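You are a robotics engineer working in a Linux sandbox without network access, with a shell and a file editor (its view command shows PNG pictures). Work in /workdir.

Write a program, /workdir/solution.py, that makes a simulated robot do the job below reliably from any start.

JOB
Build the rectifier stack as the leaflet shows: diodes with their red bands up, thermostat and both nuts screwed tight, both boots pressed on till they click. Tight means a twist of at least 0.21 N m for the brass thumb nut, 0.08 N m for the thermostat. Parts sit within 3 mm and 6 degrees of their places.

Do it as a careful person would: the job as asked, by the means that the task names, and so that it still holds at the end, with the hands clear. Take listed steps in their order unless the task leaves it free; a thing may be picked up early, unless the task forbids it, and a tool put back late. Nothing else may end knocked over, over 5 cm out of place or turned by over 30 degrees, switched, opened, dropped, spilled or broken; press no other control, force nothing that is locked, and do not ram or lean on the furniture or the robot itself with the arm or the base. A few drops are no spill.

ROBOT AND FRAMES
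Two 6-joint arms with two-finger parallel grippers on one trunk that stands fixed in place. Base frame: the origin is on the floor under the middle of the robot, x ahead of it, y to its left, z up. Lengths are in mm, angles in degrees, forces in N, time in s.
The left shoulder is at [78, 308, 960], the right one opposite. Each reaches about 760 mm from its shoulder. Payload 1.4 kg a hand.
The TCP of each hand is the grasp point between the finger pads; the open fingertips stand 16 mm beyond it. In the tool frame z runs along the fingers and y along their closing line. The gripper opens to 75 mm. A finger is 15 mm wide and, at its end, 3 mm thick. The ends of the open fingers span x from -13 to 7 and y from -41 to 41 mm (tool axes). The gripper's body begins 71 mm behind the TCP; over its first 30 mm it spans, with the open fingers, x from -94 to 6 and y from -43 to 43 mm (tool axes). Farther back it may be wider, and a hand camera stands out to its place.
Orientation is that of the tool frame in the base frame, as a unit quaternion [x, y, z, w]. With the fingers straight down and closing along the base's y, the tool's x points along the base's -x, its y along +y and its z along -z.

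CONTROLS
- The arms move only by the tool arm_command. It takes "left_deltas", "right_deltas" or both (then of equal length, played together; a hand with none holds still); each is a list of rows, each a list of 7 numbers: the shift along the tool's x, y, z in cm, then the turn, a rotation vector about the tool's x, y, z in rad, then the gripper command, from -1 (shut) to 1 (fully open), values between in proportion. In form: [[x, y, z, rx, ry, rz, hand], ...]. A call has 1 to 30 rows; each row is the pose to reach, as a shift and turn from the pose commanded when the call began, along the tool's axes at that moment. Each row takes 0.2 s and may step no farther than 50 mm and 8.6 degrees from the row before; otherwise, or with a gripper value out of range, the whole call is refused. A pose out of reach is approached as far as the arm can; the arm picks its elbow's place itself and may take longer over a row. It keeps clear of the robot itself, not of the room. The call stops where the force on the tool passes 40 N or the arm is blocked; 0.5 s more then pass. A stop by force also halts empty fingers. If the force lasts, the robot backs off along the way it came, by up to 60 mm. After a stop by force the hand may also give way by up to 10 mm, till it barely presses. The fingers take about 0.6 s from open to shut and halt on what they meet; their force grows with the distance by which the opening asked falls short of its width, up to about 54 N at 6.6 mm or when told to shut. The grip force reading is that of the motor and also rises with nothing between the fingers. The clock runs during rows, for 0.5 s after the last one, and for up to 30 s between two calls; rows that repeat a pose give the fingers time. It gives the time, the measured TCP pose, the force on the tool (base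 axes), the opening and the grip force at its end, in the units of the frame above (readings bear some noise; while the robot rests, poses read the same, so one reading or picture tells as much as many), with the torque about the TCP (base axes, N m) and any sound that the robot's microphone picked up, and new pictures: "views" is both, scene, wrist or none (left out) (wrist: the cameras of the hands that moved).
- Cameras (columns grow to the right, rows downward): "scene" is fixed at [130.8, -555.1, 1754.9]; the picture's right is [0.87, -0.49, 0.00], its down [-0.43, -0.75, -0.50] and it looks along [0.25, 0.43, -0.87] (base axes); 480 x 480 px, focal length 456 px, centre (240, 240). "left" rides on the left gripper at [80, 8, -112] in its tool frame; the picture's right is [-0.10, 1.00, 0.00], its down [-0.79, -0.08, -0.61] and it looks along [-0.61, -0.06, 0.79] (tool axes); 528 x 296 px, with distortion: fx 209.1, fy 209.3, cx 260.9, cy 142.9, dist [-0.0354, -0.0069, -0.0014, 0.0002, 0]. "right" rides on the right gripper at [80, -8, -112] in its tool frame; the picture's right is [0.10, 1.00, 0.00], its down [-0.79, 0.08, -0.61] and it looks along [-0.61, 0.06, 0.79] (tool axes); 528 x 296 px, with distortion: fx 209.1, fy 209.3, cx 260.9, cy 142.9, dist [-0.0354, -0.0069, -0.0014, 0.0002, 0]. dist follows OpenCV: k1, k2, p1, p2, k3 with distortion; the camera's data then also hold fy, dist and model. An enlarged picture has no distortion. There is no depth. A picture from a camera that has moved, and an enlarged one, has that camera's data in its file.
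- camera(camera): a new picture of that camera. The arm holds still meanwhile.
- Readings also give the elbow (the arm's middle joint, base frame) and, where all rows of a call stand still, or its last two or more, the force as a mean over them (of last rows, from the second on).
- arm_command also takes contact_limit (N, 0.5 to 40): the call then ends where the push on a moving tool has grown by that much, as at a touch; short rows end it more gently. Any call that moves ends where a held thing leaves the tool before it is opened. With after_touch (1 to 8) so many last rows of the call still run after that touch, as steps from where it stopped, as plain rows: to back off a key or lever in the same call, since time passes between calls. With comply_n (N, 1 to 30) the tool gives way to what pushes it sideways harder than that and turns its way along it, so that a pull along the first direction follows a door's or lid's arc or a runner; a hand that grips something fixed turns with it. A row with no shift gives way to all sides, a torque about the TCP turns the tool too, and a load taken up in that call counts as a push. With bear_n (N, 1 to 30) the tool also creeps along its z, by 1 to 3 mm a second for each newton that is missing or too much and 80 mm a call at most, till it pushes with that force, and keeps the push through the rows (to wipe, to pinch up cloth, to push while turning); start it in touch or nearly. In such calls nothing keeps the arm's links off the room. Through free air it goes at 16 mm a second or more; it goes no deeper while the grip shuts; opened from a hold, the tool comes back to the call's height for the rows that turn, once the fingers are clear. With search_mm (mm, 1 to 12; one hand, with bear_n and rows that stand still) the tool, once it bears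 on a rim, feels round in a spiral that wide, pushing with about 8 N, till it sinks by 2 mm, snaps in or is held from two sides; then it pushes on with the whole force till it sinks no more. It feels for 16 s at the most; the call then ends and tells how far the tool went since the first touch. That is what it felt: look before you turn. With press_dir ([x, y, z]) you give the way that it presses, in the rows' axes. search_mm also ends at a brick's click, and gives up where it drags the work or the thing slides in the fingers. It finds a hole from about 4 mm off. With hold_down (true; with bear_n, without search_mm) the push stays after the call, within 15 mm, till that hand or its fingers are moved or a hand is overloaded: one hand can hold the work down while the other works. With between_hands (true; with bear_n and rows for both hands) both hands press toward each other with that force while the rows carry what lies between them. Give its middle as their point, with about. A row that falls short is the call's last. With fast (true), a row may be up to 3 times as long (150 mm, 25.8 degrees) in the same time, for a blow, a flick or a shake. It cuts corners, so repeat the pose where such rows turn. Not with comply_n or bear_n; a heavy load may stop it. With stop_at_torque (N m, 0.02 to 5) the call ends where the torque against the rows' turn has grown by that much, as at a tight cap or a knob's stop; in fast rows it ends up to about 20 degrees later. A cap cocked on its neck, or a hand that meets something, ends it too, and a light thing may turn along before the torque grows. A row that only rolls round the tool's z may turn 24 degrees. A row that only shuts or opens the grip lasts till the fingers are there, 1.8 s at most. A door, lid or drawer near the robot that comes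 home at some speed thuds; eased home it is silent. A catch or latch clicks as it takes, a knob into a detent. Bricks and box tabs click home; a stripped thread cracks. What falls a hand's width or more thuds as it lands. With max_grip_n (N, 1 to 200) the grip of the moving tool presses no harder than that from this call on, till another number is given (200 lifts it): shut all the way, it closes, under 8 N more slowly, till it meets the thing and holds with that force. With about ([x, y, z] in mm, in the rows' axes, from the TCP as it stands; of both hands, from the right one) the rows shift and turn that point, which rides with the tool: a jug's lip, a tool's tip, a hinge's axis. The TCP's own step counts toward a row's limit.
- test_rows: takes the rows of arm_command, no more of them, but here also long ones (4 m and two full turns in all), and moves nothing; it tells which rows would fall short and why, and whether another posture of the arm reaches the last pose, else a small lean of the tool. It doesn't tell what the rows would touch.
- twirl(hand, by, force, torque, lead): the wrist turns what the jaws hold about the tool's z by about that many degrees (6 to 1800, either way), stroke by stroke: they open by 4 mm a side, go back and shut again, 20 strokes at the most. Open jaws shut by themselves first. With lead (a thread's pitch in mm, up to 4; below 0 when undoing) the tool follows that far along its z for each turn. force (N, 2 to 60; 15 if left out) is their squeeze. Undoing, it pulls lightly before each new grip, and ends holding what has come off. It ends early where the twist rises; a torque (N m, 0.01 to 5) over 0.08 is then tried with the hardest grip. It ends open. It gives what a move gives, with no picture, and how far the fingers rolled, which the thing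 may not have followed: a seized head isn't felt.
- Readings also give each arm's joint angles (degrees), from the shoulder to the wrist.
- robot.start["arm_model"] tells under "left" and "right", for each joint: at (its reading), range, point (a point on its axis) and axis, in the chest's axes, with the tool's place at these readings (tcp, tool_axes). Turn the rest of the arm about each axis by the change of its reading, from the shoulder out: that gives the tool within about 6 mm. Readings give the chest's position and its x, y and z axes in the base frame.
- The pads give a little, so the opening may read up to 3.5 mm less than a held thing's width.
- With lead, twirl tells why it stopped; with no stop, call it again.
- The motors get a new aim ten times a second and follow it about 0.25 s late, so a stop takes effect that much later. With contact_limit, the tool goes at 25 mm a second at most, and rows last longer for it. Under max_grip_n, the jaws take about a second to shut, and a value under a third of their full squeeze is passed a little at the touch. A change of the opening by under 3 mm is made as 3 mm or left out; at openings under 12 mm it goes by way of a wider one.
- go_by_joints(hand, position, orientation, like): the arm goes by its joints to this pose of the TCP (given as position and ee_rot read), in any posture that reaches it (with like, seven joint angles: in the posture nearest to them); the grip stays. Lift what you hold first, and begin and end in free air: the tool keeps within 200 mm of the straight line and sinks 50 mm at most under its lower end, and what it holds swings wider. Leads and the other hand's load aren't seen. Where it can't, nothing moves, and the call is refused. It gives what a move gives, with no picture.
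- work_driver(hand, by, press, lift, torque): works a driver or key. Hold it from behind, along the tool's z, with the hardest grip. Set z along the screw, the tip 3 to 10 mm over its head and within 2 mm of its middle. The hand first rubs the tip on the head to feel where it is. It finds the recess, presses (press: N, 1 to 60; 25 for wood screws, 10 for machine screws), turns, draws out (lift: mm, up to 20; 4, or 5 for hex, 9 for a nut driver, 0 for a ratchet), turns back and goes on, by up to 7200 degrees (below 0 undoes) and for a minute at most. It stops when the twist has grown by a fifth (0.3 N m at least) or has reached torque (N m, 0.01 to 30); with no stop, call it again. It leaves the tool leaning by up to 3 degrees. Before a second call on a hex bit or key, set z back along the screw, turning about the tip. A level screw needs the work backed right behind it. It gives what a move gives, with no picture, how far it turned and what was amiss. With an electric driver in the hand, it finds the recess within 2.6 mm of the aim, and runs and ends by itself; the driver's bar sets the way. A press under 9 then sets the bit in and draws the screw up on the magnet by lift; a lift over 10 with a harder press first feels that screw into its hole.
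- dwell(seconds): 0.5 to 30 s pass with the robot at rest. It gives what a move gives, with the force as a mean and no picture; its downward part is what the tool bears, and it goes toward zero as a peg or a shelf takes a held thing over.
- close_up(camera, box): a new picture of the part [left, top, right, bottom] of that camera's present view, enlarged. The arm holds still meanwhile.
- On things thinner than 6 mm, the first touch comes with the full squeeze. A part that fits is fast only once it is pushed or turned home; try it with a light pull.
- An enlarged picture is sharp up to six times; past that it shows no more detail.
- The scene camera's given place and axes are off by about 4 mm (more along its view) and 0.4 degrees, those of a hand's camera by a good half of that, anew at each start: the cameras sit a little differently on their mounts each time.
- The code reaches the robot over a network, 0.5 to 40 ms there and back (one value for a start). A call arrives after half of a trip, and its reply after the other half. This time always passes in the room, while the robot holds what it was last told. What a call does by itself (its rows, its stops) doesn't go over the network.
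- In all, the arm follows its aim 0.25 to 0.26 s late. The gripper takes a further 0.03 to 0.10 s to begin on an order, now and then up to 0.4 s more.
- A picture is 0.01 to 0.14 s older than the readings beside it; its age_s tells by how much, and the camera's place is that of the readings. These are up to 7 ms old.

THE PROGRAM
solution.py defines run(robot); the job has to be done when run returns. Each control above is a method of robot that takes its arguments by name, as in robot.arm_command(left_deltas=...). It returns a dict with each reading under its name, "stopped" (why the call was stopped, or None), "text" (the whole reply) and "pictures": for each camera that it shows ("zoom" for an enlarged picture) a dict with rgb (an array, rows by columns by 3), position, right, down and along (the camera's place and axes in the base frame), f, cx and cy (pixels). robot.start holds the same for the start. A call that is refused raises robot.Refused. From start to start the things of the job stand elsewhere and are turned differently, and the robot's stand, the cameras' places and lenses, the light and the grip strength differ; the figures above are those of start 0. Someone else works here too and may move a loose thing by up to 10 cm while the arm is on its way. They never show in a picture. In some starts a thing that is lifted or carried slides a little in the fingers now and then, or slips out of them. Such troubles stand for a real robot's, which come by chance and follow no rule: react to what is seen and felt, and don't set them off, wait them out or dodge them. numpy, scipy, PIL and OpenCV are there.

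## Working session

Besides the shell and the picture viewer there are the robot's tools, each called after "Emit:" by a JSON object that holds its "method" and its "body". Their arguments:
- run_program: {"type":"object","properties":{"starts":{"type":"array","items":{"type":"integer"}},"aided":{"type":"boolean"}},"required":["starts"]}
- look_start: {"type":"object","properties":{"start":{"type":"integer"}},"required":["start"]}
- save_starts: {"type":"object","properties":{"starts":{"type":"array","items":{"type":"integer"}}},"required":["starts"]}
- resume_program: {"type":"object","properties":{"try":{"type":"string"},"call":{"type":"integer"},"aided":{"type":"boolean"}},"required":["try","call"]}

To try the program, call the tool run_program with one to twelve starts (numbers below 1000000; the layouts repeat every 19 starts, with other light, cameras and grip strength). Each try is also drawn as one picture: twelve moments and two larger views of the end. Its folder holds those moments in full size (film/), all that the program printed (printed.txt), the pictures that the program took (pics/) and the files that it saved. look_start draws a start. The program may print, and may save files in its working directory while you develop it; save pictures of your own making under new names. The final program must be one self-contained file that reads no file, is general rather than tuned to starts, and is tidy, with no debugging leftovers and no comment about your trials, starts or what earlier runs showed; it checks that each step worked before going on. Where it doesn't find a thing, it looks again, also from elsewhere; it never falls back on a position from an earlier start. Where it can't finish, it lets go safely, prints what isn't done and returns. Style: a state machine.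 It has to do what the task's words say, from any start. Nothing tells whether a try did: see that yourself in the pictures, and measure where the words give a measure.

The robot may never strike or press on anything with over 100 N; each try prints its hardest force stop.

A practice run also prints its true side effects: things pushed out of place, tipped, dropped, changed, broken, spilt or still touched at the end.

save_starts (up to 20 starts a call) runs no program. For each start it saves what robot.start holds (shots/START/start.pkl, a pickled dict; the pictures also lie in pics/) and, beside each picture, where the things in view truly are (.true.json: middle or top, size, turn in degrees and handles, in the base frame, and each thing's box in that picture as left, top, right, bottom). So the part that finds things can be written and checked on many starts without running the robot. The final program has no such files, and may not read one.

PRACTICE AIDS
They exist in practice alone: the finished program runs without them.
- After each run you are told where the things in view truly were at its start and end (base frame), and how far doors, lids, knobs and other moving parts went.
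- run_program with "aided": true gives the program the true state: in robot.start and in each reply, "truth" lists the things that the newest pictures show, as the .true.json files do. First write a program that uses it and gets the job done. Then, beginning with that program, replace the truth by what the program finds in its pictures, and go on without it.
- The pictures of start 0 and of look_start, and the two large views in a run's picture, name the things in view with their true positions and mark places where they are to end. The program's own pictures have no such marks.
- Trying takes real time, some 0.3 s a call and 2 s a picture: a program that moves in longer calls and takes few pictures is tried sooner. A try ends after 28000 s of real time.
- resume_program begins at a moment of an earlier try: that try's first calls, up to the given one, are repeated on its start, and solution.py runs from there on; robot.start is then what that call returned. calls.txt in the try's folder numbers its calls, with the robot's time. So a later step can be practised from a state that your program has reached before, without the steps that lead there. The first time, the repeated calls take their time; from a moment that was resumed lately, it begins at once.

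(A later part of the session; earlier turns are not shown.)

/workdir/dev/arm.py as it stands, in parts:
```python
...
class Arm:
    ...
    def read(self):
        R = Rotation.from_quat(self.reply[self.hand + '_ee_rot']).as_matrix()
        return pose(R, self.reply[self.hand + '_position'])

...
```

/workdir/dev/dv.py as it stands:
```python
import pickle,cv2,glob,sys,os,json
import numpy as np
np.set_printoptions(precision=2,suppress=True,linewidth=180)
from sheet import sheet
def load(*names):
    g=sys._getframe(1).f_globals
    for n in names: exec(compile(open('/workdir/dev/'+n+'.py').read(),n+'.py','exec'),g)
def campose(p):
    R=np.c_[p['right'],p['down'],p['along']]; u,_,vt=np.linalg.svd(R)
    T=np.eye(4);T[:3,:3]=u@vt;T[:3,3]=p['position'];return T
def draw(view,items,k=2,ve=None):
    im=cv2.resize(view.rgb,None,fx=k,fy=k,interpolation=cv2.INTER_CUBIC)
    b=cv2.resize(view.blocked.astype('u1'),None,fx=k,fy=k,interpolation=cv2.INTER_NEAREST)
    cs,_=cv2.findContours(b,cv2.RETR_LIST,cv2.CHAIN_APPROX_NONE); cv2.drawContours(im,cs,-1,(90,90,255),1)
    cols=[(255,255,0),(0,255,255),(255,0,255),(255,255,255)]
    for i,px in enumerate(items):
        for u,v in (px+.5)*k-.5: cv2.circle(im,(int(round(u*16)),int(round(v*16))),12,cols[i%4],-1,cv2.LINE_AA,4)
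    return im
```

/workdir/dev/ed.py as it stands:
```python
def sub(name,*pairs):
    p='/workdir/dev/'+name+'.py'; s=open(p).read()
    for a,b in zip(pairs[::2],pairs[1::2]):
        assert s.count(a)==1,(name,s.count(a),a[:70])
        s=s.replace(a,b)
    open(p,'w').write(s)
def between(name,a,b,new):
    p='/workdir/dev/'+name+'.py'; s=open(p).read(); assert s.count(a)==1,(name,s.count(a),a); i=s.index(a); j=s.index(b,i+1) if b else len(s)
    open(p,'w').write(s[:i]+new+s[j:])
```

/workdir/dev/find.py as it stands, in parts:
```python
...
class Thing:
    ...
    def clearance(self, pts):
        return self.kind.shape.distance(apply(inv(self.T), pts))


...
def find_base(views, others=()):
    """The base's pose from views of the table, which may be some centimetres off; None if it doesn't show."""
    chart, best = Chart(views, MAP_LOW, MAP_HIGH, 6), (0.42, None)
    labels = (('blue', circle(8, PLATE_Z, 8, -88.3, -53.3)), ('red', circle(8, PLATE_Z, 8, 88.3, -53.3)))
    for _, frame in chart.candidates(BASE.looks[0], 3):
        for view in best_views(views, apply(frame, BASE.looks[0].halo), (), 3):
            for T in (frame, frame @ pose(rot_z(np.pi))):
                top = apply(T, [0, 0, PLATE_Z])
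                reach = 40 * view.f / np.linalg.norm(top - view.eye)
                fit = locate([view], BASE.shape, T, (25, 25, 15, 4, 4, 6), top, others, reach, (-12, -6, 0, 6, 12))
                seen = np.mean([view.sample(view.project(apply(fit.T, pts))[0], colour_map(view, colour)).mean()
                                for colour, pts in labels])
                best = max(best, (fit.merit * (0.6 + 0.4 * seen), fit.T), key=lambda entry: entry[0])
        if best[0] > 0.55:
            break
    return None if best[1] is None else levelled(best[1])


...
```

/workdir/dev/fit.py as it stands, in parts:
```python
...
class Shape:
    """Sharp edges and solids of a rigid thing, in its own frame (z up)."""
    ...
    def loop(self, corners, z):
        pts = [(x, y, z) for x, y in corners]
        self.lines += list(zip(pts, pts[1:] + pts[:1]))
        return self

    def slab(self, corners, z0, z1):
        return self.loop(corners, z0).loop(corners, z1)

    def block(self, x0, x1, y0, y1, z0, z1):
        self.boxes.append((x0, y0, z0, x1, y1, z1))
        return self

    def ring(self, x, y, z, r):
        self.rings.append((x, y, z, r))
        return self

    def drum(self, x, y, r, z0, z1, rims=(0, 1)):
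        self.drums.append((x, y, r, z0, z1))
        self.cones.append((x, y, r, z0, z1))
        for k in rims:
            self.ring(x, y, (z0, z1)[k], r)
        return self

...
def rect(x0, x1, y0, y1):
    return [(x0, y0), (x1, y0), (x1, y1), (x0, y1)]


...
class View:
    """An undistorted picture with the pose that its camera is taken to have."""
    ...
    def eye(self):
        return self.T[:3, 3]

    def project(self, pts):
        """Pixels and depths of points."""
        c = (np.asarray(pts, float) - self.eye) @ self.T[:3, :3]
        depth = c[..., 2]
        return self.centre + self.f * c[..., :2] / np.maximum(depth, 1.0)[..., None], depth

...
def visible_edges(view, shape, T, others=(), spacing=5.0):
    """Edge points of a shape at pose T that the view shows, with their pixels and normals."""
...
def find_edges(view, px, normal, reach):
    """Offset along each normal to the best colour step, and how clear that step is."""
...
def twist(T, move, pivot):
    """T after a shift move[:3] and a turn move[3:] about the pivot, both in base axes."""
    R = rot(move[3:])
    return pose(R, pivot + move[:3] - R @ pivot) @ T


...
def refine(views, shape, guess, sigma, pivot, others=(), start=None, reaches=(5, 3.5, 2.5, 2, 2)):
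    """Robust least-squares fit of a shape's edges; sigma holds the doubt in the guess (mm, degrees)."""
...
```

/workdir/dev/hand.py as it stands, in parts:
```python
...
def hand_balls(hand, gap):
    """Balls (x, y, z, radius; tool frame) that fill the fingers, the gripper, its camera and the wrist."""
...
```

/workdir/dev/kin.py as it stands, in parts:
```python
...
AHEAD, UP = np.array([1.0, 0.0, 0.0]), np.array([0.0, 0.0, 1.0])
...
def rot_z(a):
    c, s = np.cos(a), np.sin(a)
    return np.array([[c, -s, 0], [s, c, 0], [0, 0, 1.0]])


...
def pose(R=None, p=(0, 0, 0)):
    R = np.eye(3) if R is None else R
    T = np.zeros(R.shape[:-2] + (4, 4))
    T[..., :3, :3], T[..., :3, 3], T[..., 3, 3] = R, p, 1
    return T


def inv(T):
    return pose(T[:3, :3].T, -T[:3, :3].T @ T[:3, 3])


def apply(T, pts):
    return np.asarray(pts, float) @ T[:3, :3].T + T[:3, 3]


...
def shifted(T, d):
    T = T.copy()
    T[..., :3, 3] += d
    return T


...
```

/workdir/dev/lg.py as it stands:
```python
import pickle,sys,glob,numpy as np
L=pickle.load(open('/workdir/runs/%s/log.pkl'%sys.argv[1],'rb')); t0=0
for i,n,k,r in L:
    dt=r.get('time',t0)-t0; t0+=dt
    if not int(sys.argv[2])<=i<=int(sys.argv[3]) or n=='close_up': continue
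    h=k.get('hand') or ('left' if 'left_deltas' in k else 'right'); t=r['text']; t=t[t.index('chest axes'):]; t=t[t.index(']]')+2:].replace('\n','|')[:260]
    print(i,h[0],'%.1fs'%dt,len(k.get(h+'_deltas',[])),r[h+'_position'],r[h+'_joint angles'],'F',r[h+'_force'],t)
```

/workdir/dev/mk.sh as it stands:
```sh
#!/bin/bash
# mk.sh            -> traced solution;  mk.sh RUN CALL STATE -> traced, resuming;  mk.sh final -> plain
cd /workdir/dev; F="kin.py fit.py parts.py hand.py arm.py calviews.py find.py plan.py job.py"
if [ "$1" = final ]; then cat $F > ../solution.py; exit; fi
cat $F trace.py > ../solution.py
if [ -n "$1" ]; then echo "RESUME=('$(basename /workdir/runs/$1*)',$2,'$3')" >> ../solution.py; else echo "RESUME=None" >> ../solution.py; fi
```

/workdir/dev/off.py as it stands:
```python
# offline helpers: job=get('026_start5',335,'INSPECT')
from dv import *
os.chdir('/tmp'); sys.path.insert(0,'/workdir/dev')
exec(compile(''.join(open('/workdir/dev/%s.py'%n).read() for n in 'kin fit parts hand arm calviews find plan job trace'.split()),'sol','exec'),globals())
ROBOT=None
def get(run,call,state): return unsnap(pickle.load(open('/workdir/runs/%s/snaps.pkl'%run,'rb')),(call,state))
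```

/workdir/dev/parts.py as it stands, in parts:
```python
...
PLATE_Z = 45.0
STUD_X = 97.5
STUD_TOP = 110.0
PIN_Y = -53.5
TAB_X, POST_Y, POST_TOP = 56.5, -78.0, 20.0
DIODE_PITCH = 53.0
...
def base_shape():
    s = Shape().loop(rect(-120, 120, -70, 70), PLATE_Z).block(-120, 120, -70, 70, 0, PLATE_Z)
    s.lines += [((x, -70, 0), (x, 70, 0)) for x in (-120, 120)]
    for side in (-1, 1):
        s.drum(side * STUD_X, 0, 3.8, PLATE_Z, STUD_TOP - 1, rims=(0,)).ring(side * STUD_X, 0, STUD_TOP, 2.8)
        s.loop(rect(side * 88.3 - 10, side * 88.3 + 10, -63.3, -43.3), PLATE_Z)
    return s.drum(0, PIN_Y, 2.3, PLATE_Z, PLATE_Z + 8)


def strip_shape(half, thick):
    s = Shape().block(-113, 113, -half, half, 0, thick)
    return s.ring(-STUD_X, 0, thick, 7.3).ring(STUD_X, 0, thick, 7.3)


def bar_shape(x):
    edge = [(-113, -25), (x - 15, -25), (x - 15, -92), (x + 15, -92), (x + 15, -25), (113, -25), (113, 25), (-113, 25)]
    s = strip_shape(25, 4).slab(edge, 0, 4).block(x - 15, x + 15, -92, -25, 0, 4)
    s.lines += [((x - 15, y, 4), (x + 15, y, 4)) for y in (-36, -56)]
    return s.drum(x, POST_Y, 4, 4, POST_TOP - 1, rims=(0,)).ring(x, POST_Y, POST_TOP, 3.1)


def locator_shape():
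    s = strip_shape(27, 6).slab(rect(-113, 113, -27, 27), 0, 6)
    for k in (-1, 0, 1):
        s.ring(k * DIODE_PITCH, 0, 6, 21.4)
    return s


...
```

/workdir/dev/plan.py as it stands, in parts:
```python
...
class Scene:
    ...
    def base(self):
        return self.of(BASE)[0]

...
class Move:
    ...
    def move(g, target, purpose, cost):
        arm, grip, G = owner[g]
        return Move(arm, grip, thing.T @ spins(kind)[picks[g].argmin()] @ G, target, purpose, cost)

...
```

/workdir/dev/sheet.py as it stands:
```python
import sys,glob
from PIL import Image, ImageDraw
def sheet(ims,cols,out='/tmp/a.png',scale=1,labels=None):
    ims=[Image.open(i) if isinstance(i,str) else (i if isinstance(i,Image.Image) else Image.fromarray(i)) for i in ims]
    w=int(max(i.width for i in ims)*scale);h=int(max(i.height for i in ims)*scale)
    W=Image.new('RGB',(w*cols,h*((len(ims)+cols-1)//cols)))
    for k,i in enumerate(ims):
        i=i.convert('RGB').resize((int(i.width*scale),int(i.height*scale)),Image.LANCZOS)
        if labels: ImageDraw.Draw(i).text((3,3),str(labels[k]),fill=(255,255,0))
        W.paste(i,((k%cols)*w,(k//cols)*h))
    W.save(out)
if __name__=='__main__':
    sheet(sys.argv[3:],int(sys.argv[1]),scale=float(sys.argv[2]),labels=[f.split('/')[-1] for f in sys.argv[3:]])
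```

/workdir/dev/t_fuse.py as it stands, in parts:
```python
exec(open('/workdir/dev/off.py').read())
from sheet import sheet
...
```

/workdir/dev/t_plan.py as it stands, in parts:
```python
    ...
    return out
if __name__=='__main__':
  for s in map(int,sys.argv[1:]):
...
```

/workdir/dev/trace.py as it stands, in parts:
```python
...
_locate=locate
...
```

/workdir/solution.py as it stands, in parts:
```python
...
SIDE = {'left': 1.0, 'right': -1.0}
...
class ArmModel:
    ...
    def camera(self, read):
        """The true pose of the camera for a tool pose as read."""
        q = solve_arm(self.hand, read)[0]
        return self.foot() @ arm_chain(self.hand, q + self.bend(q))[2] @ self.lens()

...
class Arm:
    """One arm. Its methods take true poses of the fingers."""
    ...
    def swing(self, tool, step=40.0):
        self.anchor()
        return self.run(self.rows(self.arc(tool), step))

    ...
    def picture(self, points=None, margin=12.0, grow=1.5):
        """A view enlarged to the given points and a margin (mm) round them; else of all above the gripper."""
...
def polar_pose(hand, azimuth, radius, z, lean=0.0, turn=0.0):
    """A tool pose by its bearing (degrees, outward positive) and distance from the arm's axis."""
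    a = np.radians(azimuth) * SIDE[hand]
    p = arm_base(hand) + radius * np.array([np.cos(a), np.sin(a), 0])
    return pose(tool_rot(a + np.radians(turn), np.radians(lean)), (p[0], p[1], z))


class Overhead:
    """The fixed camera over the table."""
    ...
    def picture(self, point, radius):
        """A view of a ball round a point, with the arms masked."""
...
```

View /tmp/a.png

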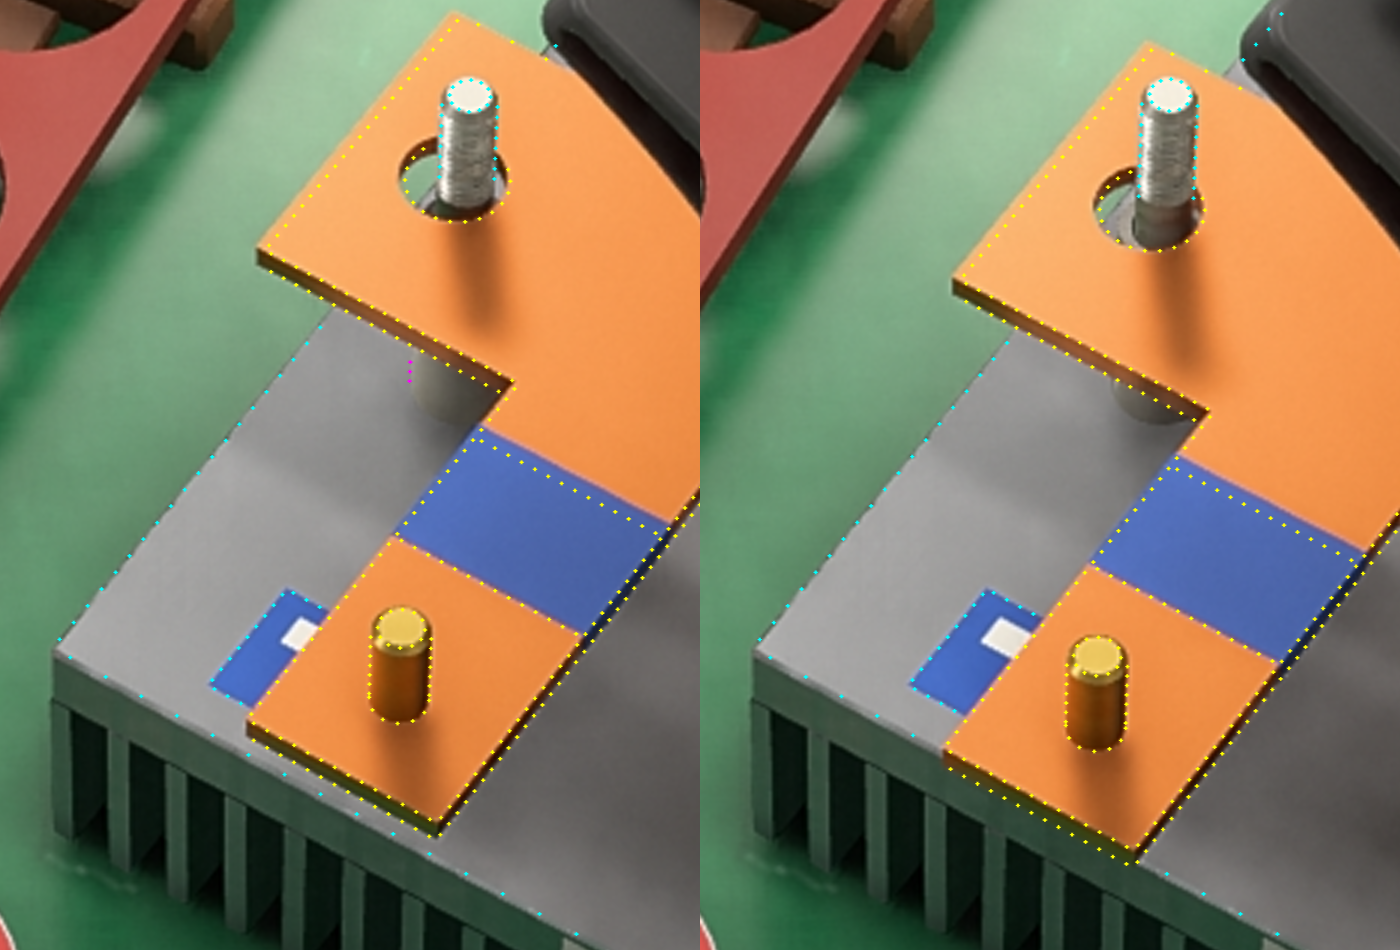

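```bash
cd /workdir/dev; cat > exp.py <<'E'

def run(robot):
    import pickle
    arms=[Arm(robot,h) for h in SIDE]; oh=Overhead(robot,arms); out=[]
    for a in arms: a.swing(polar_pose(a.hand,72,260,1000))
    tr=robot.camera(camera='scene')['truth']
    for t in tr:
        if t['name'] in('lower heat sink','lower bus bar','upper bus bar','diode locator','upper heat sink'):
            c=np.array(t['centre']); d=np.array([np.cos(np.radians(t['yaw'])),np.sin(np.radians(t['yaw'])),0])
            vs=[oh.picture(c+s*62*d,60) for s in(-1,1)]
            out.append((t,[(v.rgb,v.f,v.centre,v.T,v.blocked) for v in vs]))
    whole=oh.picture(np.array([450,0,730.]),2000)
    pickle.dump((out,tr,(whole.rgb,whole.f,whole.centre,whole.T,whole.blocked)),open('exp.pkl','wb'))
E
./mk.sh final; cat exp.py >> ../solution.py; cat dimfit.py | head -50
```

```text
def dimfit(name,fn,p,inst,sigma,iters=4):
    p=np.array(p,float)
    for it in range(iters):
        Js=[];os_=[];sh=[]; shape=fn(p); H=0;g=0
        for v,T,oth in inst:
            piv=apply(T,[0,0,5]); f=locate([v],shape,T,sigma,piv,oth,reach=int(4*v.f/np.linalg.norm(piv-v.eye))+3); sh.append(f.share)
            if f.share<.3: continue
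            pts,px,n=visible_edges(v,shape,f.T,oth); off,cl=find_edges(v,px,n,2.5); J=[]
            for k in range(len(p)):
                q=p.copy();q[k]+=1e-5; px2=visible_edges(v,fn(q),f.T,oth)[1]
                J.append(((px2-px)*n).sum(1)/1e-5 if len(px2)==len(px) and np.abs(px2-px).max()<.01 else np.zeros(len(px)))
            for k in range(6):
                m=np.zeros(6);m[k]=1e-5; J.append(((v.project(apply(twist(np.eye(4),m,piv),pts))[0]-px)*n).sum(1)/1e-5)
            J=np.array(J).T; w=cl/(1+(off/.8)**2)**2/.4**2; N=len(p)
            Hh=J.T@(w[:,None]*J); gg=J.T@(w*off); Pr=np.diag(1/(np.array(sigma)*np.repeat([1,np.pi/180],3))**2); Hh[N:,N:]+=Pr
            m=np.r_[apply(f.T@inv(T),piv)-piv,rotvec(f.T[:3,:3]@T[:3,:3].T)]; gg[N:]-=Pr@m
            S=Hh[:N,N:]@np.linalg.inv(Hh[N:,N:]); H=H+Hh[:N,:N]-S@Hh[N:,:N]; g=g+gg[:N]-S@gg[N:]
        p=p+np.linalg.solve(H+np.eye(len(p)),g)
    print(name,len(inst),p,'+-',np.sqrt(np.diag(np.linalg.inv(H+1e-3*np.eye(len(p))))).round(2),'share',np.median(sh).round(2)); return p
def S(): return Shape()
def barf(x):
    def f(p):
        L,Wd,t,hr,tw,tl,b0,b1,py,pr,pz=p
        e=[(-L,-Wd),(x-tw,-Wd),(x-tw,-tl),(x+tw,-tl),(x+tw,-Wd),(L,-Wd),(L,Wd),(-L,Wd)]
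        s=S().block(-L,L,-Wd,Wd,4-t,4).ring(-97.5,0,4,hr).ring(97.5,0,4,hr).slab(e,4-t,4).block(x-tw,x+tw,-tl,-Wd,4-t,4)
        s.lines+=[((x-tw,y,4),(x+tw,y,4)) for y in (-b0,-b1)]
        return s.drum(x,-py,pr,4,pz)
    return f
def coolf(p):
    L,Wd,t,hr,fx,h=p
    s=S().block(-L,L,-Wd,Wd,0,t).ring(-97.5,0,t,hr).ring(97.5,0,t,hr).slab(rect(-L,L,-Wd,Wd),0,t).block(-fx,fx,-Wd,Wd,t,h)
    s.lines+=[((x,y,t),(x,y,h)) for x in (-fx,fx) for y in (-Wd,Wd)]+[((x,-Wd,z),(x,Wd,z)) for x in (-fx,fx) for z in (t,h)]
    return s
def locf(p):
    L,Wd,t,hr,br,pit=p
    s=S().block(-L,L,-Wd,Wd,6-t,6).ring(-97.5,0,6,hr).ring(97.5,0,6,hr).slab(rect(-L,L,-Wd,Wd),6-t,6)
    for k in(-1,0,1): s.ring(k*pit,0,6,br)
    return s
tube=lambda p:tube_shape(*p)
DIM={'thermostat':(lambda p:S().drum(0,0,p[0],p[1],p[2]).drum(0,0,p[3],p[4],p[1],rims=(0,)).ring(0,0,p[4],p[5]),[11,8,19,9,-1.5,2.5]),
'diode':(lambda p:S().drum(0,0,p[0],p[1],p[2]).drum(0,0,p[3],p[2],20,rims=(1,)).ring(0,0,20,p[4]),[21,2,18,20,15.7]),
'sleeve':(tube,[7,36,4.3]),'collar':(tube,[14,8,4.4]),'washer':(tube,[12,3,5]),'nut':(tube,[14.5,14,4.3]),
'boot':(lambda p:S().drum(0,0,p[0],0,p[1]).drum(0,0,p[2],p[1],p[3],rims=(1,)).ring(0,0,0,p[4]),[9.5,19.5,7,23,4.4]),
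'lower bar':(barf(-57),[113,27,4,7.75,15,100,36,61,85,4,20]),'upper bar':(barf(57),[113,27,4,7.75,15,100,36,61,85,4,20]),
'upper heat sink':(coolf,[113,27,8,7.3,69,36]),'locator':(locf,[113,27,6,7.75,21.75,53])}
```

Emit:
{"method": "run_program", "body": {"starts": [1,2,3,7], "aided": true}}

```text
start 1: the program ran to its end; ended at 7 s after 14 calls; force stops 0; side effects: none; picture: runs/032_start1/film.png
truly, at the start (base frame, mm): lower heat sink middle [347.0, 195.0, 785.0], turned 175.0 degrees; lower bus bar middle [520.0, 504.0, 752.0], turned -87.0 degrees; upper bus bar middle [331.0, -137.0, 748.0], turned -38.0 degrees; diode locator middle [625.0, 187.0, 745.0], turned -79.0 degrees; disc diode middle [364.0, 412.0, 740.0], turned 164.0 degrees; disc diode middle [272.0, 367.0, 740.0], turned 179.0 degrees; disc diode middle [408.0, 324.0, 740.0], turned 15.0 degrees; upper heat sink middle [639.0, 446.0, 748.0], turned -90.0 degrees; stud sleeve middle [516.0, 195.0, 748.0], turned 16.0 degrees; insulating collar middle [535.0, 150.0, 734.0], turned -128.0 degrees; thrust washer middle [481.0, -330.0, 743.0], turned -79.0 degrees; stud sleeve middle [733.0, -80.0, 748.0], turned 69.0 degrees; insulating collar middle [584.0, -17.0, 734.0], turned 176.0 degrees; thrust washer middle [532.0, -320.0, 743.0], turned -79.0 degrees; blue terminal boot middle [336.0, 486.0, 739.0], turned -162.0 degrees; red terminal boot middle [332.0, 549.0, 739.0], turned 108.0 degrees
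truly, at the end (base frame, mm): lower heat sink middle [347.0, 195.0, 785.0], turned 175.0 degrees; lower bus bar middle [520.0, 504.0, 752.0], turned -87.0 degrees; upper bus bar middle [331.0, -137.0, 748.0], turned -38.0 degrees; diode locator middle [625.0, 187.0, 745.0], turned -79.0 degrees; disc diode middle [364.0, 412.0, 740.0], turned 164.0 degrees; disc diode middle [272.0, 367.0, 740.0], turned 179.0 degrees; disc diode middle [408.0, 324.0, 740.0], turned 15.0 degrees; upper heat sink middle [639.0, 446.0, 748.0], turned -90.0 degrees; stud sleeve middle [516.0, 195.0, 748.0], turned 16.0 degrees; insulating collar middle [535.0, 150.0, 734.0], turned -128.0 degrees; thrust washer middle [481.0, -330.0, 743.0], turned -79.0 degrees; stud sleeve middle [733.0, -80.0, 748.0], turned 69.0 degrees; insulating collar middle [584.0, -17.0, 734.0], turned 176.0 degrees; thrust washer middle [532.0, -320.0, 743.0], turned -79.0 degrees; blue terminal boot middle [336.0, 486.0, 739.0], turned -162.0 degrees; red terminal boot middle [332.0, 549.0, 739.0], turned 108.0 degrees

start 2: the program ran to its end; ended at 7 s after 14 calls; force stops 0; side effects: none; picture: runs/032_start2/film.png
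truly, at the start (base frame, mm): lower heat sink middle [387.0, -81.0, 785.0], turned 3.0 degrees; lower bus bar middle [538.0, 231.0, 752.0], turned -87.0 degrees; upper bus bar middle [374.0, -385.0, 747.0], turned 165.0 degrees; diode locator middle [657.0, -60.0, 745.0], turned -77.0 degrees; disc diode middle [506.0, 402.0, 740.0], turned 152.0 degrees; disc diode middle [311.0, 178.0, 740.0], turned 143.0 degrees; disc diode middle [237.0, 316.0, 740.0], turned 146.0 degrees; upper heat sink middle [757.0, 346.0, 748.0], turned -82.0 degrees; stud sleeve middle [447.0, -249.0, 748.0], turned -160.0 degrees; insulating collar middle [635.0, -599.0, 734.0], turned 177.0 degrees; thrust washer middle [531.0, -564.0, 743.0], turned -70.0 degrees; stud sleeve middle [636.0, -284.0, 748.0], turned -71.0 degrees; insulating collar middle [441.0, -567.0, 734.0], turned 84.0 degrees; thrust washer middle [579.0, -546.0, 743.0], turned -70.0 degrees; blue terminal boot middle [407.0, 268.0, 739.0], turned -32.0 degrees; red terminal boot middle [632.0, 105.0, 739.0], turned 98.0 degrees
truly, at the end (base frame, mm): lower heat sink middle [387.0, -81.0, 785.0], turned 3.0 degrees; lower bus bar middle [538.0, 231.0, 752.0], turned -87.0 degrees; upper bus bar middle [374.0, -385.0, 747.0], turned 165.0 degrees; diode locator middle [657.0, -60.0, 745.0], turned -77.0 degrees; disc diode middle [506.0, 402.0, 740.0], turned 152.0 degrees; disc diode middle [311.0, 178.0, 740.0], turned 143.0 degrees; disc diode middle [237.0, 316.0, 740.0], turned 146.0 degrees; upper heat sink middle [757.0, 346.0, 748.0], turned -82.0 degrees; stud sleeve middle [447.0, -249.0, 748.0], turned -160.0 degrees; insulating collar middle [635.0, -599.0, 734.0], turned 177.0 degrees; thrust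 washer middle [531.0, -564.0, 743.0], turned -70.0 degrees; stud sleeve middle [636.0, -284.0, 748.0], turned -71.0 degrees; insulating collar middle [441.0, -567.0, 734.0], turned 84.0 degrees; thrust washer middle [579.0, -546.0, 743.0], turned -70.0 degrees; blue terminal boot middle [407.0, 268.0, 739.0], turned -32.0 degrees; red terminal boot middle [632.0, 105.0, 739.0], turned 98.0 degrees

start 3: the program ran to its end; ended at 8 s after 14 calls; force stops 0; side effects: none; picture: runs/032_start3/film.png
truly, at the start (base frame, mm): lower heat sink middle [545.0, 85.0, 785.0], turned -90.0 degrees; lower bus bar middle [591.0, 360.0, 752.0], turned 105.0 degrees; upper bus bar middle [644.0, -225.0, 749.0], turned 158.0 degrees; diode locator middle [724.0, 35.0, 745.0], turned -103.0 degrees; disc diode middle [398.0, 589.0, 740.0], turned 27.0 degrees; disc diode middle [357.0, 173.0, 740.0], turned 116.0 degrees; disc diode middle [386.0, 414.0, 740.0], turned -65.0 degrees; upper heat sink middle [731.0, 381.0, 748.0], turned -88.0 degrees; stud sleeve middle [340.0, -360.0, 748.0], turned 102.0 degrees; insulating collar middle [442.0, -186.0, 734.0], turned 3.0 degrees; thrust washer middle [565.0, -411.0, 743.0], turned -82.0 degrees; stud sleeve middle [646.0, 105.0, 748.0], turned 56.0 degrees; insulating collar middle [490.0, -71.0, 734.0], turned 131.0 degrees; thrust washer middle [616.0, -404.0, 743.0], turned -82.0 degrees; blue terminal boot middle [449.0, 501.0, 739.0], turned -75.0 degrees; red terminal boot middle [397.0, 237.0, 739.0], turned 96.0 degrees
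truly, at the end (base frame, mm): lower heat sink middle [545.0, 85.0, 785.0], turned -90.0 degrees; lower bus bar middle [591.0, 360.0, 752.0], turned 105.0 degrees; upper bus bar middle [644.0, -225.0, 749.0], turned 158.0 degrees; diode locator middle [724.0, 35.0, 745.0], turned -103.0 degrees; disc diode middle [398.0, 589.0, 740.0], turned 27.0 degrees; disc diode middle [357.0, 173.0, 740.0], turned 116.0 degrees; disc diode middle [386.0, 414.0, 740.0], turned -65.0 degrees; upper heat sink middle [731.0, 381.0, 748.0], turned -88.0 degrees; stud sleeve middle [340.0, -360.0, 748.0], turned 102.0 degrees; insulating collar middle [442.0, -186.0, 734.0], turned 3.0 degrees; thrust washer middle [565.0, -411.0, 743.0], turned -82.0 degrees; stud sleeve middle [646.0, 105.0, 748.0], turned 56.0 degrees; insulating collar middle [490.0, -71.0, 734.0], turned 131.0 degrees; thrust washer middle [616.0, -404.0, 743.0], turned -82.0 degrees; blue terminal boot middle [449.0, 501.0, 739.0], turned -75.0 degrees; red terminal boot middle [397.0, 237.0, 739.0], turned 96.0 degrees

start 7: the program ran to its end; ended at 8 s after 14 calls; force stops 0; side effects: none; picture: runs/032_start7/film.png
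truly, at the start (base frame, mm): lower heat sink middle [495.0, 85.0, 785.0], turned -90.0 degrees; lower bus bar middle [563.0, 405.0, 752.0], turned -104.0 degrees; upper bus bar middle [555.0, -346.0, 747.0], turned -12.0 degrees; diode locator middle [675.0, 63.0, 745.0], turned -89.0 degrees; disc diode middle [293.0, 161.0, 740.0], turned -124.0 degrees; disc diode middle [603.0, 234.0, 740.0], turned -83.0 degrees; disc diode middle [376.0, 65.0, 740.0], turned -68.0 degrees; upper heat sink middle [736.0, 453.0, 748.0], turned 83.0 degrees; stud sleeve middle [585.0, -70.0, 748.0], turned 2.0 degrees; insulating collar middle [302.0, -52.0, 734.0], turned -158.0 degrees; thrust washer middle [438.0, -435.0, 743.0], turned -55.0 degrees; stud sleeve middle [252.0, -240.0, 748.0], turned -81.0 degrees; insulating collar middle [248.0, -19.0, 734.0], turned 77.0 degrees; thrust washer middle [481.0, -406.0, 743.0], turned -55.0 degrees; blue terminal boot middle [577.0, 575.0, 739.0], turned -145.0 degrees; red terminal boot middle [268.0, 411.0, 739.0], turned -177.0 degrees
truly, at the end (base frame, mm): lower heat sink middle [495.0, 85.0, 785.0], turned -90.0 degrees; lower bus bar middle [563.0, 405.0, 752.0], turned -104.0 degrees; upper bus bar middle [555.0, -346.0, 747.0], turned -12.0 degrees; diode locator middle [675.0, 63.0, 745.0], turned -89.0 degrees; disc diode middle [293.0, 161.0, 740.0], turned -124.0 degrees; disc diode middle [603.0, 234.0, 740.0], turned -83.0 degrees; disc diode middle [376.0, 65.0, 740.0], turned -68.0 degrees; upper heat sink middle [736.0, 453.0, 748.0], turned 83.0 degrees; stud sleeve middle [585.0, -70.0, 748.0], turned 2.0 degrees; insulating collar middle [302.0, -52.0, 734.0], turned -158.0 degrees; thrust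 washer middle [438.0, -435.0, 743.0], turned -55.0 degrees; stud sleeve middle [252.0, -240.0, 748.0], turned -81.0 degrees; insulating collar middle [248.0, -19.0, 734.0], turned 77.0 degrees; thrust washer middle [481.0, -406.0, 743.0], turned -55.0 degrees; blue terminal boot middle [577.0, 575.0, 739.0], turned -145.0 degrees; red terminal boot middle [268.0, 411.0, 739.0], turned -177.0 degrees
```

```bash
cd /workdir/dev; python3 - <<'E'
import pickle,numpy as np,cv2
from sheet import sheet
out,tr,_=pickle.load(open('/workdir/runs/032_start2/exp.pkl','rb'))
print([(t['name'],t['size']) for t in tr][:9])
ims=[v[0] for t,vs in out for v in vs]
sheet([ims[i] for i in (0,1,2,6,8,9)],3,scale=1.05)
E
```

```text
[('lower heat sink', [240.0, 140.0, 110.0]), ('lower bus bar', [226.0, 117.0, 20.0]), ('upper bus bar', [226.0, 117.0, 20.0]), ('diode locator', [226.0, 54.0, 6.0]), ('disc diode', [42.0, 42.0, 20.0]), ('disc diode', [42.0, 42.0, 20.0]), ('disc diode', [42.0, 42.0, 20.0]), ('upper heat sink', [226.0, 54.0, 36.0]), ('stud sleeve', [14.0, 14.0, 36.0])]
```

View /tmp/a.png

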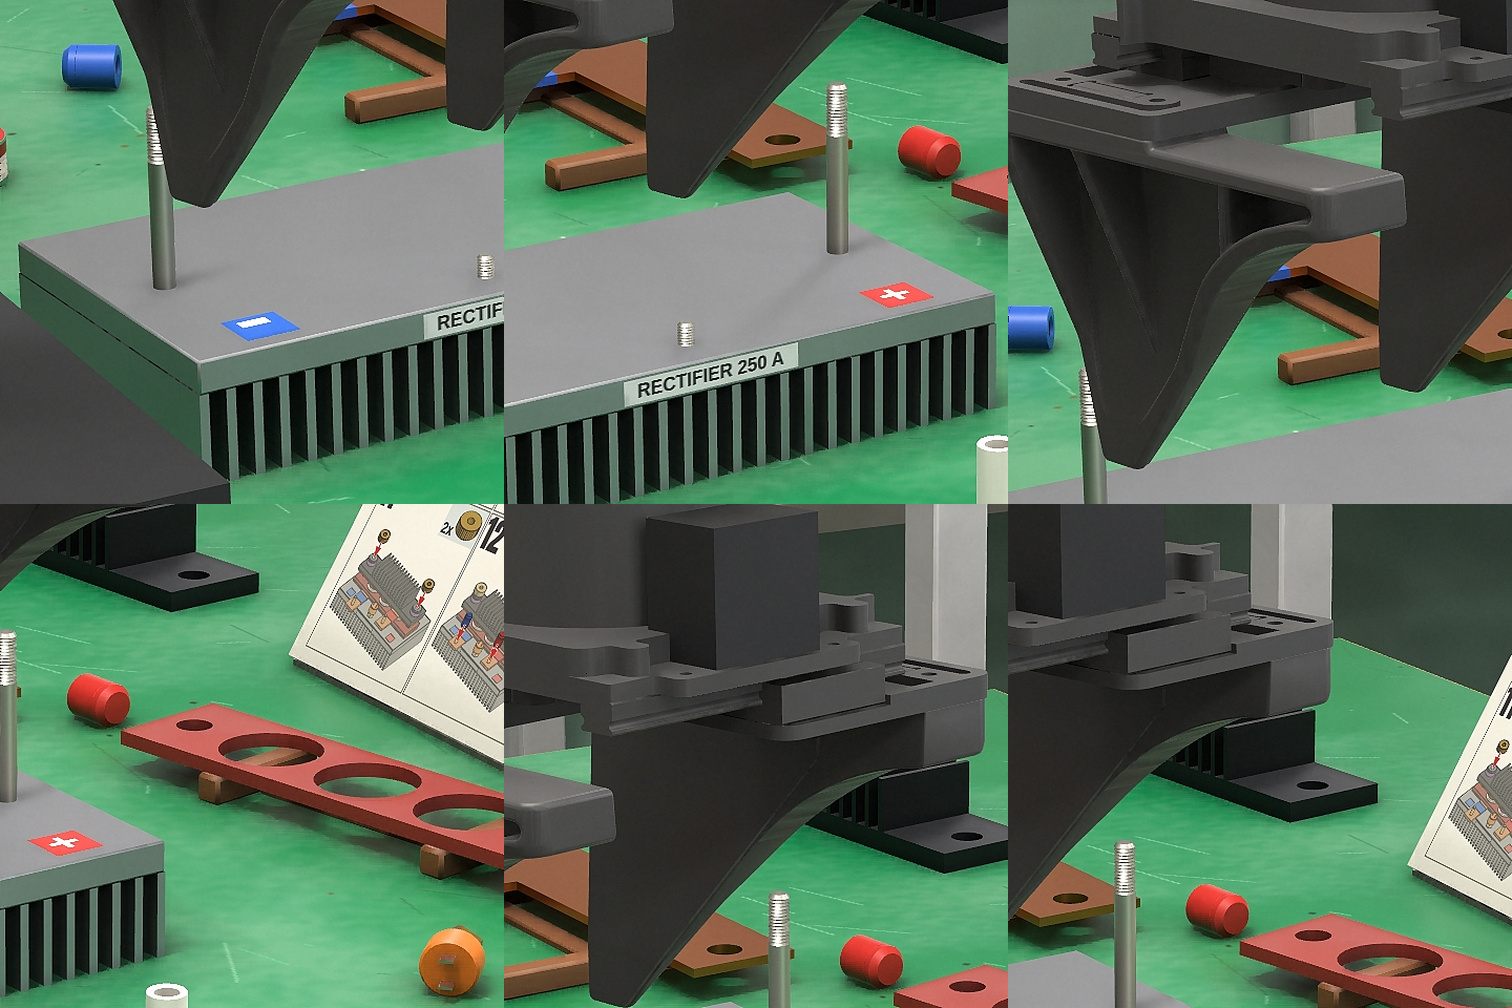

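```bash
cd /workdir/dev; cat > t_dims.py <<'E'
exec(open('/workdir/dev/off.py').read())
np.set_printoptions(precision=2,suppress=True,linewidth=200)
def mk(t):
    rgb,f,c,T,b=t; v=View(dict(rgb=rgb,f=f,cx=c[0]+.5,cy=c[1]+.5),T); v.blocked=b; return v
def dimfit(name,fn,p,inst,sigma,iters=4):
    p=np.array(p,float); N=len(p); inst=[list(i) for i in inst]
    for it in range(iters):
        sh=[]; shape=fn(p); H=0;g=0
        for I in inst:
            vs,T,oth=I[:3]; piv=apply(T,[0,0,5])
            if it==0: f=_locate(vs,shape,T,sigma,piv,oth,reach=45,turns=(0,-1,1))
            else: f=refine(vs,shape,I[3],sigma,piv,oth)
            I[3:]=[f.T]; sh.append(f.share)
            if f.share<.4: continue
            Hh=np.zeros((N+6,N+6)); gg=np.zeros(N+6)
            for v in vs:
                pts,px,n=visible_edges(v,shape,f.T,oth)
                if len(pts)<5: continue
                off,cl=find_edges(v,px,n,3.5 if it<2 else 2.5); J=[]
                for k in range(N):
                    q=p.copy();q[k]+=1e-5; px2=visible_edges(v,fn(q),f.T,oth)[1]
                    J.append(((px2-px)*n).sum(1)/1e-5 if len(px2)==len(px) and np.abs(px2-px).max()<.01 else np.zeros(len(px)))
                for k in range(6):
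                    m=np.zeros(6);m[k]=1e-5; J.append(((v.project(apply(twist(np.eye(4),m,piv),pts))[0]-px)*n).sum(1)/1e-5)
                J=np.array(J).T; w=cl/(1+(off/(2 if it<2 else .8))**2)**2/.4**2
                Hh+=J.T@(w[:,None]*J); gg+=J.T@(w*off)
            Hh[N:,N:]+=np.diag(1/(np.array(sigma)*np.repeat([1,np.pi/180],3))**2)
            S=Hh[:N,N:]@np.linalg.inv(Hh[N:,N:]); H=H+Hh[:N,:N]-S@Hh[N:,:N]; g=g+gg[:N]-S@gg[N:]
        p=p+np.linalg.solve(H+np.eye(N),g)
    print(name,p,'\n   +-',np.sqrt(np.diag(np.linalg.inv(H+1e-3*np.eye(N)))),'share',np.round(sh,2)); return p,inst
def barf(s):
    def f(p):
        hx,Wd,t,hr,x,tw,tl,b0,b1,py,pr,pz,px=p; L=113; x*=s
        e=[(-L,-Wd),(x-tw,-Wd),(x-tw,-tl),(x+tw,-tl),(x+tw,-Wd),(L,-Wd),(L,Wd),(-L,Wd)]
        S=Shape().block(-L,L,-Wd,Wd,4-t,4).ring(-hx,0,4,hr).ring(hx,0,4,hr).slab(e,4-t,4).block(x-tw,x+tw,-tl,-Wd,4-t,4)
        S.lines+=[((x-tw,y,4),(x+tw,y,4)) for y in (-b0,-b1)]
        return S.drum(s*px,-py,pr,4,pz-1,rims=(0,)).ring(s*px,-py,pz,pr-.9)
    return f
def locf(p):
    hx,Wd,t,hr,br,pit=p; L=113
    s=Shape().block(-L,L,-Wd,Wd,6-t,6).ring(-hx,0,6,hr).ring(hx,0,6,hr).slab(rect(-L,L,-Wd,Wd),6-t,6)
    for k in(-1,0,1): s.ring(k*pit,0,6,br)
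    return s
def coolf(p):
    hx,Wd,t,hr,fx,h=p; L=113
    s=Shape().block(-L,L,-Wd,Wd,0,t).ring(-hx,0,t,hr).ring(hx,0,t,hr).slab(rect(-L,L,-Wd,Wd),0,t).block(-fx,fx,-Wd,Wd,t,h)
    s.lines+=[((x,y,t),(x,y,h)) for x in (-fx,fx) for y in (-Wd,Wd)]+[((x,-Wd,z),(x,Wd,z)) for x in (-fx,fx) for z in (t,h)]
    return s
def basef(p):
    L,W,sr,top,lx,ly,lw,py,ph,pr,step=p; sx=SX
    s=Shape().loop(rect(-L,L,-W,W),PLATE_Z).block(-L,L,-W,W,0,PLATE_Z)
    for side in(-1,1):
        s.drum(side*sx,0,sr,PLATE_Z,top-1,rims=(0,)).ring(side*sx,0,top,sr-1)
        s.loop(rect(side*lx-lw,side*lx+lw,-ly-lw,-ly+lw),PLATE_Z)
    return s.drum(0,-py,pr,PLATE_Z,PLATE_Z+ph)
if __name__=='__main__':
  I={}
  for st in(1,2,3,7):
    out,tr,_=pickle.load(open('/workdir/runs/032_start%d/exp.pkl'%st,'rb'))
    for t,vs in out:
        c=np.array(t['centre']); R=rot_z(np.radians(t['yaw'])); sz=t['size']; o=c-R@[0,-33.5*('bus' in t['name']),sz[2]/2]
        if t.get('tilt',0)<2: I.setdefault(t['name'],[]).append(([mk(v) for v in vs],pose(R,o),()))
  sg=[8,8,8,1,1,1]
  dimfit('lower hx,Wd,t,hr,x,tw,tl,b0,b1,py,pr,pz,px\n',barf(-1),[97,25,4,7.3,56.5,15,92,35,56,78,4,20,56.5],I['lower bus bar'],sg)
  dimfit('loc hx,Wd,t,hr,br,pit',locf,[97,27,6,7.3,21.4,53],I['diode locator'],sg)
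  dimfit('cool hx,Wd,t,hr,fx,h',coolf,[97,27,9.8,7.3,66,36],I['upper heat sink'],sg)
  SX=97
  dimfit('base L,W,sr,top,lx,ly,lw,py,ph,pr\n',basef,[119.5,69.5,3.8,110,88,53,10,53,8,2.3,0],I['lower heat sink'],sg)
E
python3 t_dims.py
```

```text
lower hx,Wd,t,hr,x,tw,tl,b0,b1,py,pr,pz,px
 [96.95 25.06  3.99  7.49 55.93 15.14 91.9  33.79 55.99 77.83  3.91 19.94 55.93] 
   +- [0.02 0.03 0.03 0.01 0.03 0.01 0.09 0.04 0.06 0.09 0.02 0.09 0.05] share [0.88 0.89 0.81 0.8 ]
loc hx,Wd,t,hr,br,pit [96.91 27.03  6.02  7.5  21.46 52.96] 
   +- [0.02 0.02 0.02 0.01 0.01 0.01] share [0.94 0.95 0.94 0.95]
cool hx,Wd,t,hr,fx,h [97.02 26.96  9.67  7.54 66.01 35.52] 
   +- [0.02 0.02 0.03 0.02 0.01 0.07] share [0.84 0.92 0.79 0.85]
base L,W,sr,top,lx,ly,lw,py,ph,pr
 [119.31  69.32   3.96 109.79  88.01  52.96   9.94  52.99   7.54   1.89   0.  ] 
   +- [ 0.02  0.02  0.01  0.06  0.02  0.02  0.01  0.03  0.04  0.01 31.62] share [0.85 0.65 0.86 0.85]
```

```bash
cd /workdir/dev; python3 - <<'E'
exec(open('/workdir/dev/ed.py').read())
sub('parts','STUD_X = 97.5','STUD_X = 97.0','PIN_Y = -53.5','PIN_Y = -53.0','56.5, -78.0','56.0, -78.0',
'Shape().loop(rect(-120, 120, -70, 70), PLATE_Z)','Shape().loop(rect(-119.3, 119.3, -69.3, 69.3), PLATE_Z)',
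's.drum(side * STUD_X, 0, 3.8, PLATE_Z, STUD_TOP - 1, rims=(0,)).ring(side * STUD_X, 0, STUD_TOP, 2.8)','s.drum(side * STUD_X, 0, 4, PLATE_Z, STUD_TOP - 1, rims=(0,)).ring(side * STUD_X, 0, STUD_TOP, 3)',
'rect(side * 88.3 - 10, side * 88.3 + 10, -63.3, -43.3)','rect(side * 88 - 10, side * 88 + 10, -63, -43)',
's.drum(0, PIN_Y, 2.3, PLATE_Z, PLATE_Z + 8)','s.drum(0, PIN_Y, 2, PLATE_Z, PLATE_Z + 7.6)',
'thick, 7.3).ring(STUD_X, 0, thick, 7.3)','thick, 7.5).ring(STUD_X, 0, thick, 7.5)','(-36, -56)','(-34, -56)','0, 6, 21.4)','0, 6, 21.5)')
sub('find','-88.3, -53.3','-88, -53','PLATE_Z, 8, 88.3, -53.3','PLATE_Z, 8, 88, -53')
E
sed -i 's/97\.5/97/g' t_fuse.py; python3 t_fuse.py; cat > /tmp/q.py <<'E'
exec(open('/workdir/dev/off.py').read())
np.set_printoptions(precision=1,suppress=True,linewidth=200)
j=get('029_start60',876,'GRASP'); a=j.move.arm; print(j.scene.base.T[:3,3],np.degrees(np.arctan2(*j.scene.base.T[1::-1,0])))
b=hand_balls(a.hand,33)
for h in (0,10,20,30,38):
    pts=apply(shifted(j.move.tool,h*UP),b[:,:3]); r=[((t.clearance(pts)-b[:,3]).min(),t.kind.name,b[(t.clearance(pts)-b[:,3]).argmin()]) for t in j.scene.things if t is not j.part]
    print(h,sorted(r,key=lambda x:x[0])[:2])
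E
python3 /tmp/q.py; python3 lg.py 029_start60 872 877 | cut -c1-330
```

```text
hover enc [-0.33  0.91  5.55 -0.33  1.17  4.79] 
 hand [-2.42  1.04  4.04 -2.43  1.44  3.33]
 scene base 0.623044682211793 110 [16.3  -1.96  0.26]
 fused 0.8620238773789677 444 [-2.78  1.14  4.17 -2.78  1.45  3.22] [0.04 0.06 0.16]
 scene only 0.8829215273967248 274 [-2.88  1.17  4.12 -2.88  1.78  3.3 ]
touch enc [ 0.   -1.04  1.23 -0.   -0.55 -0.05] 
 hand [-1.87 -0.86 -0.05 -1.87 -0.24  0.09]
 scene base 0.6240448881839904 113 [15.82 -3.37  1.09]
 fused 0.8650266474376669 451 [-2.14 -0.78  0.03 -2.14 -0.22 -0.02] [0.04 0.06 0.16]
 scene only 0.874896000997911 277 [-2.23 -0.79  0.03 -2.23  0.04  0.05]
872 l 10.9s 26 [169.8, 551.7, 992.9] [-65.5, 7.4, 0.0, 93.3, 76.3, 91.6, 0.4] F [-0.9, -0.7, -0.7] 
873 l 1.2s 3 [146.7, 558.3, 1004.7] [-70.6, 7.5, 0.0, 90.6, 79.3, 92.1, 3.0] F [-1.7, -3.1, -2.7] 
874 r 6.6s 29 [327.7, 130.8, 849.3] [52.5, 32.3, 0.0, 104.3, -0.5, 67.5, -19.8] F [0.1, -0.1, 2.0] 
875 r 2.4s 9 [301.9, 152.7, 796.8] [57.1, 39.6, 0.0, 106.9, -11.6, 69.7, -20.8] F [-3.8, -2.5, 29.0] 
877 r 1.7s 7 [306.7, 152.1, 797.3] [57.2, 39.6, 0.0, 106.8, -11.9, 71.7, -20.4] F [-2.2, 3.5, 16.6] |stops so far: 1, the hardest at 45 N|stopped in row 4 (right hand): the force on the tool passed its limit at 45 N (the readings are from after the stop); the commanded pose is now the measured oneTraceback (most recent call last):
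  File "/tmp/q.py", line 1, in <module>
    exec(open('/workdir/dev/off.py').read())
    ~~~~^^^^^^^^^^^^^^^^^^^^^^^^^^^^^^^^^^^^
  File "<string>", line 2, in <module>
ModuleNotFoundError: No module named 'dv'
```

```bash
cd /workdir/dev; cp /tmp/q.py q.py; python3 q.py; python3 sheet.py 2 1.2 ../runs/029_start60/o0876_look_at.jpg $(ls ../runs/029_start60/film/* | sed -n 11p)
```

```text
[403.8 -19.5 730. ] -125.0180605083004
0 [(np.float64(14.610927773851955), 'lower heat sink', array([  83.,   -8., -116.,   20.])), (np.float64(24.35208260801336), 'upper bar', array([  83.,   -8., -116.,   20.]))]
10 [(np.float64(14.610927773851955), 'lower heat sink', array([  83.,   -8., -116.,   20.])), (np.float64(14.92228216387224), 'upper bar', array([  83.,   -8., -116.,   20.]))]
20 [(np.float64(5.923432477165836), 'upper bar', array([  83.,   -8., -116.,   20.])), (np.float64(14.648956934344824), 'lower heat sink', array([  83.,   -8., -116.,   20.]))]
30 [(np.float64(-1.9865907928775535), 'upper bar', array([  83.,   -8., -116.,   20.])), (np.float64(16.510392719103272), 'lower heat sink', array([  83.,   -8., -116.,   20.]))]
38 [(np.float64(-6.199646411946624), 'upper bar', array([  83.,   -8., -116.,   20.])), (np.float64(19.786626200209582), 'lower heat sink', array([  83.,   -8., -116.,   20.]))]
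```

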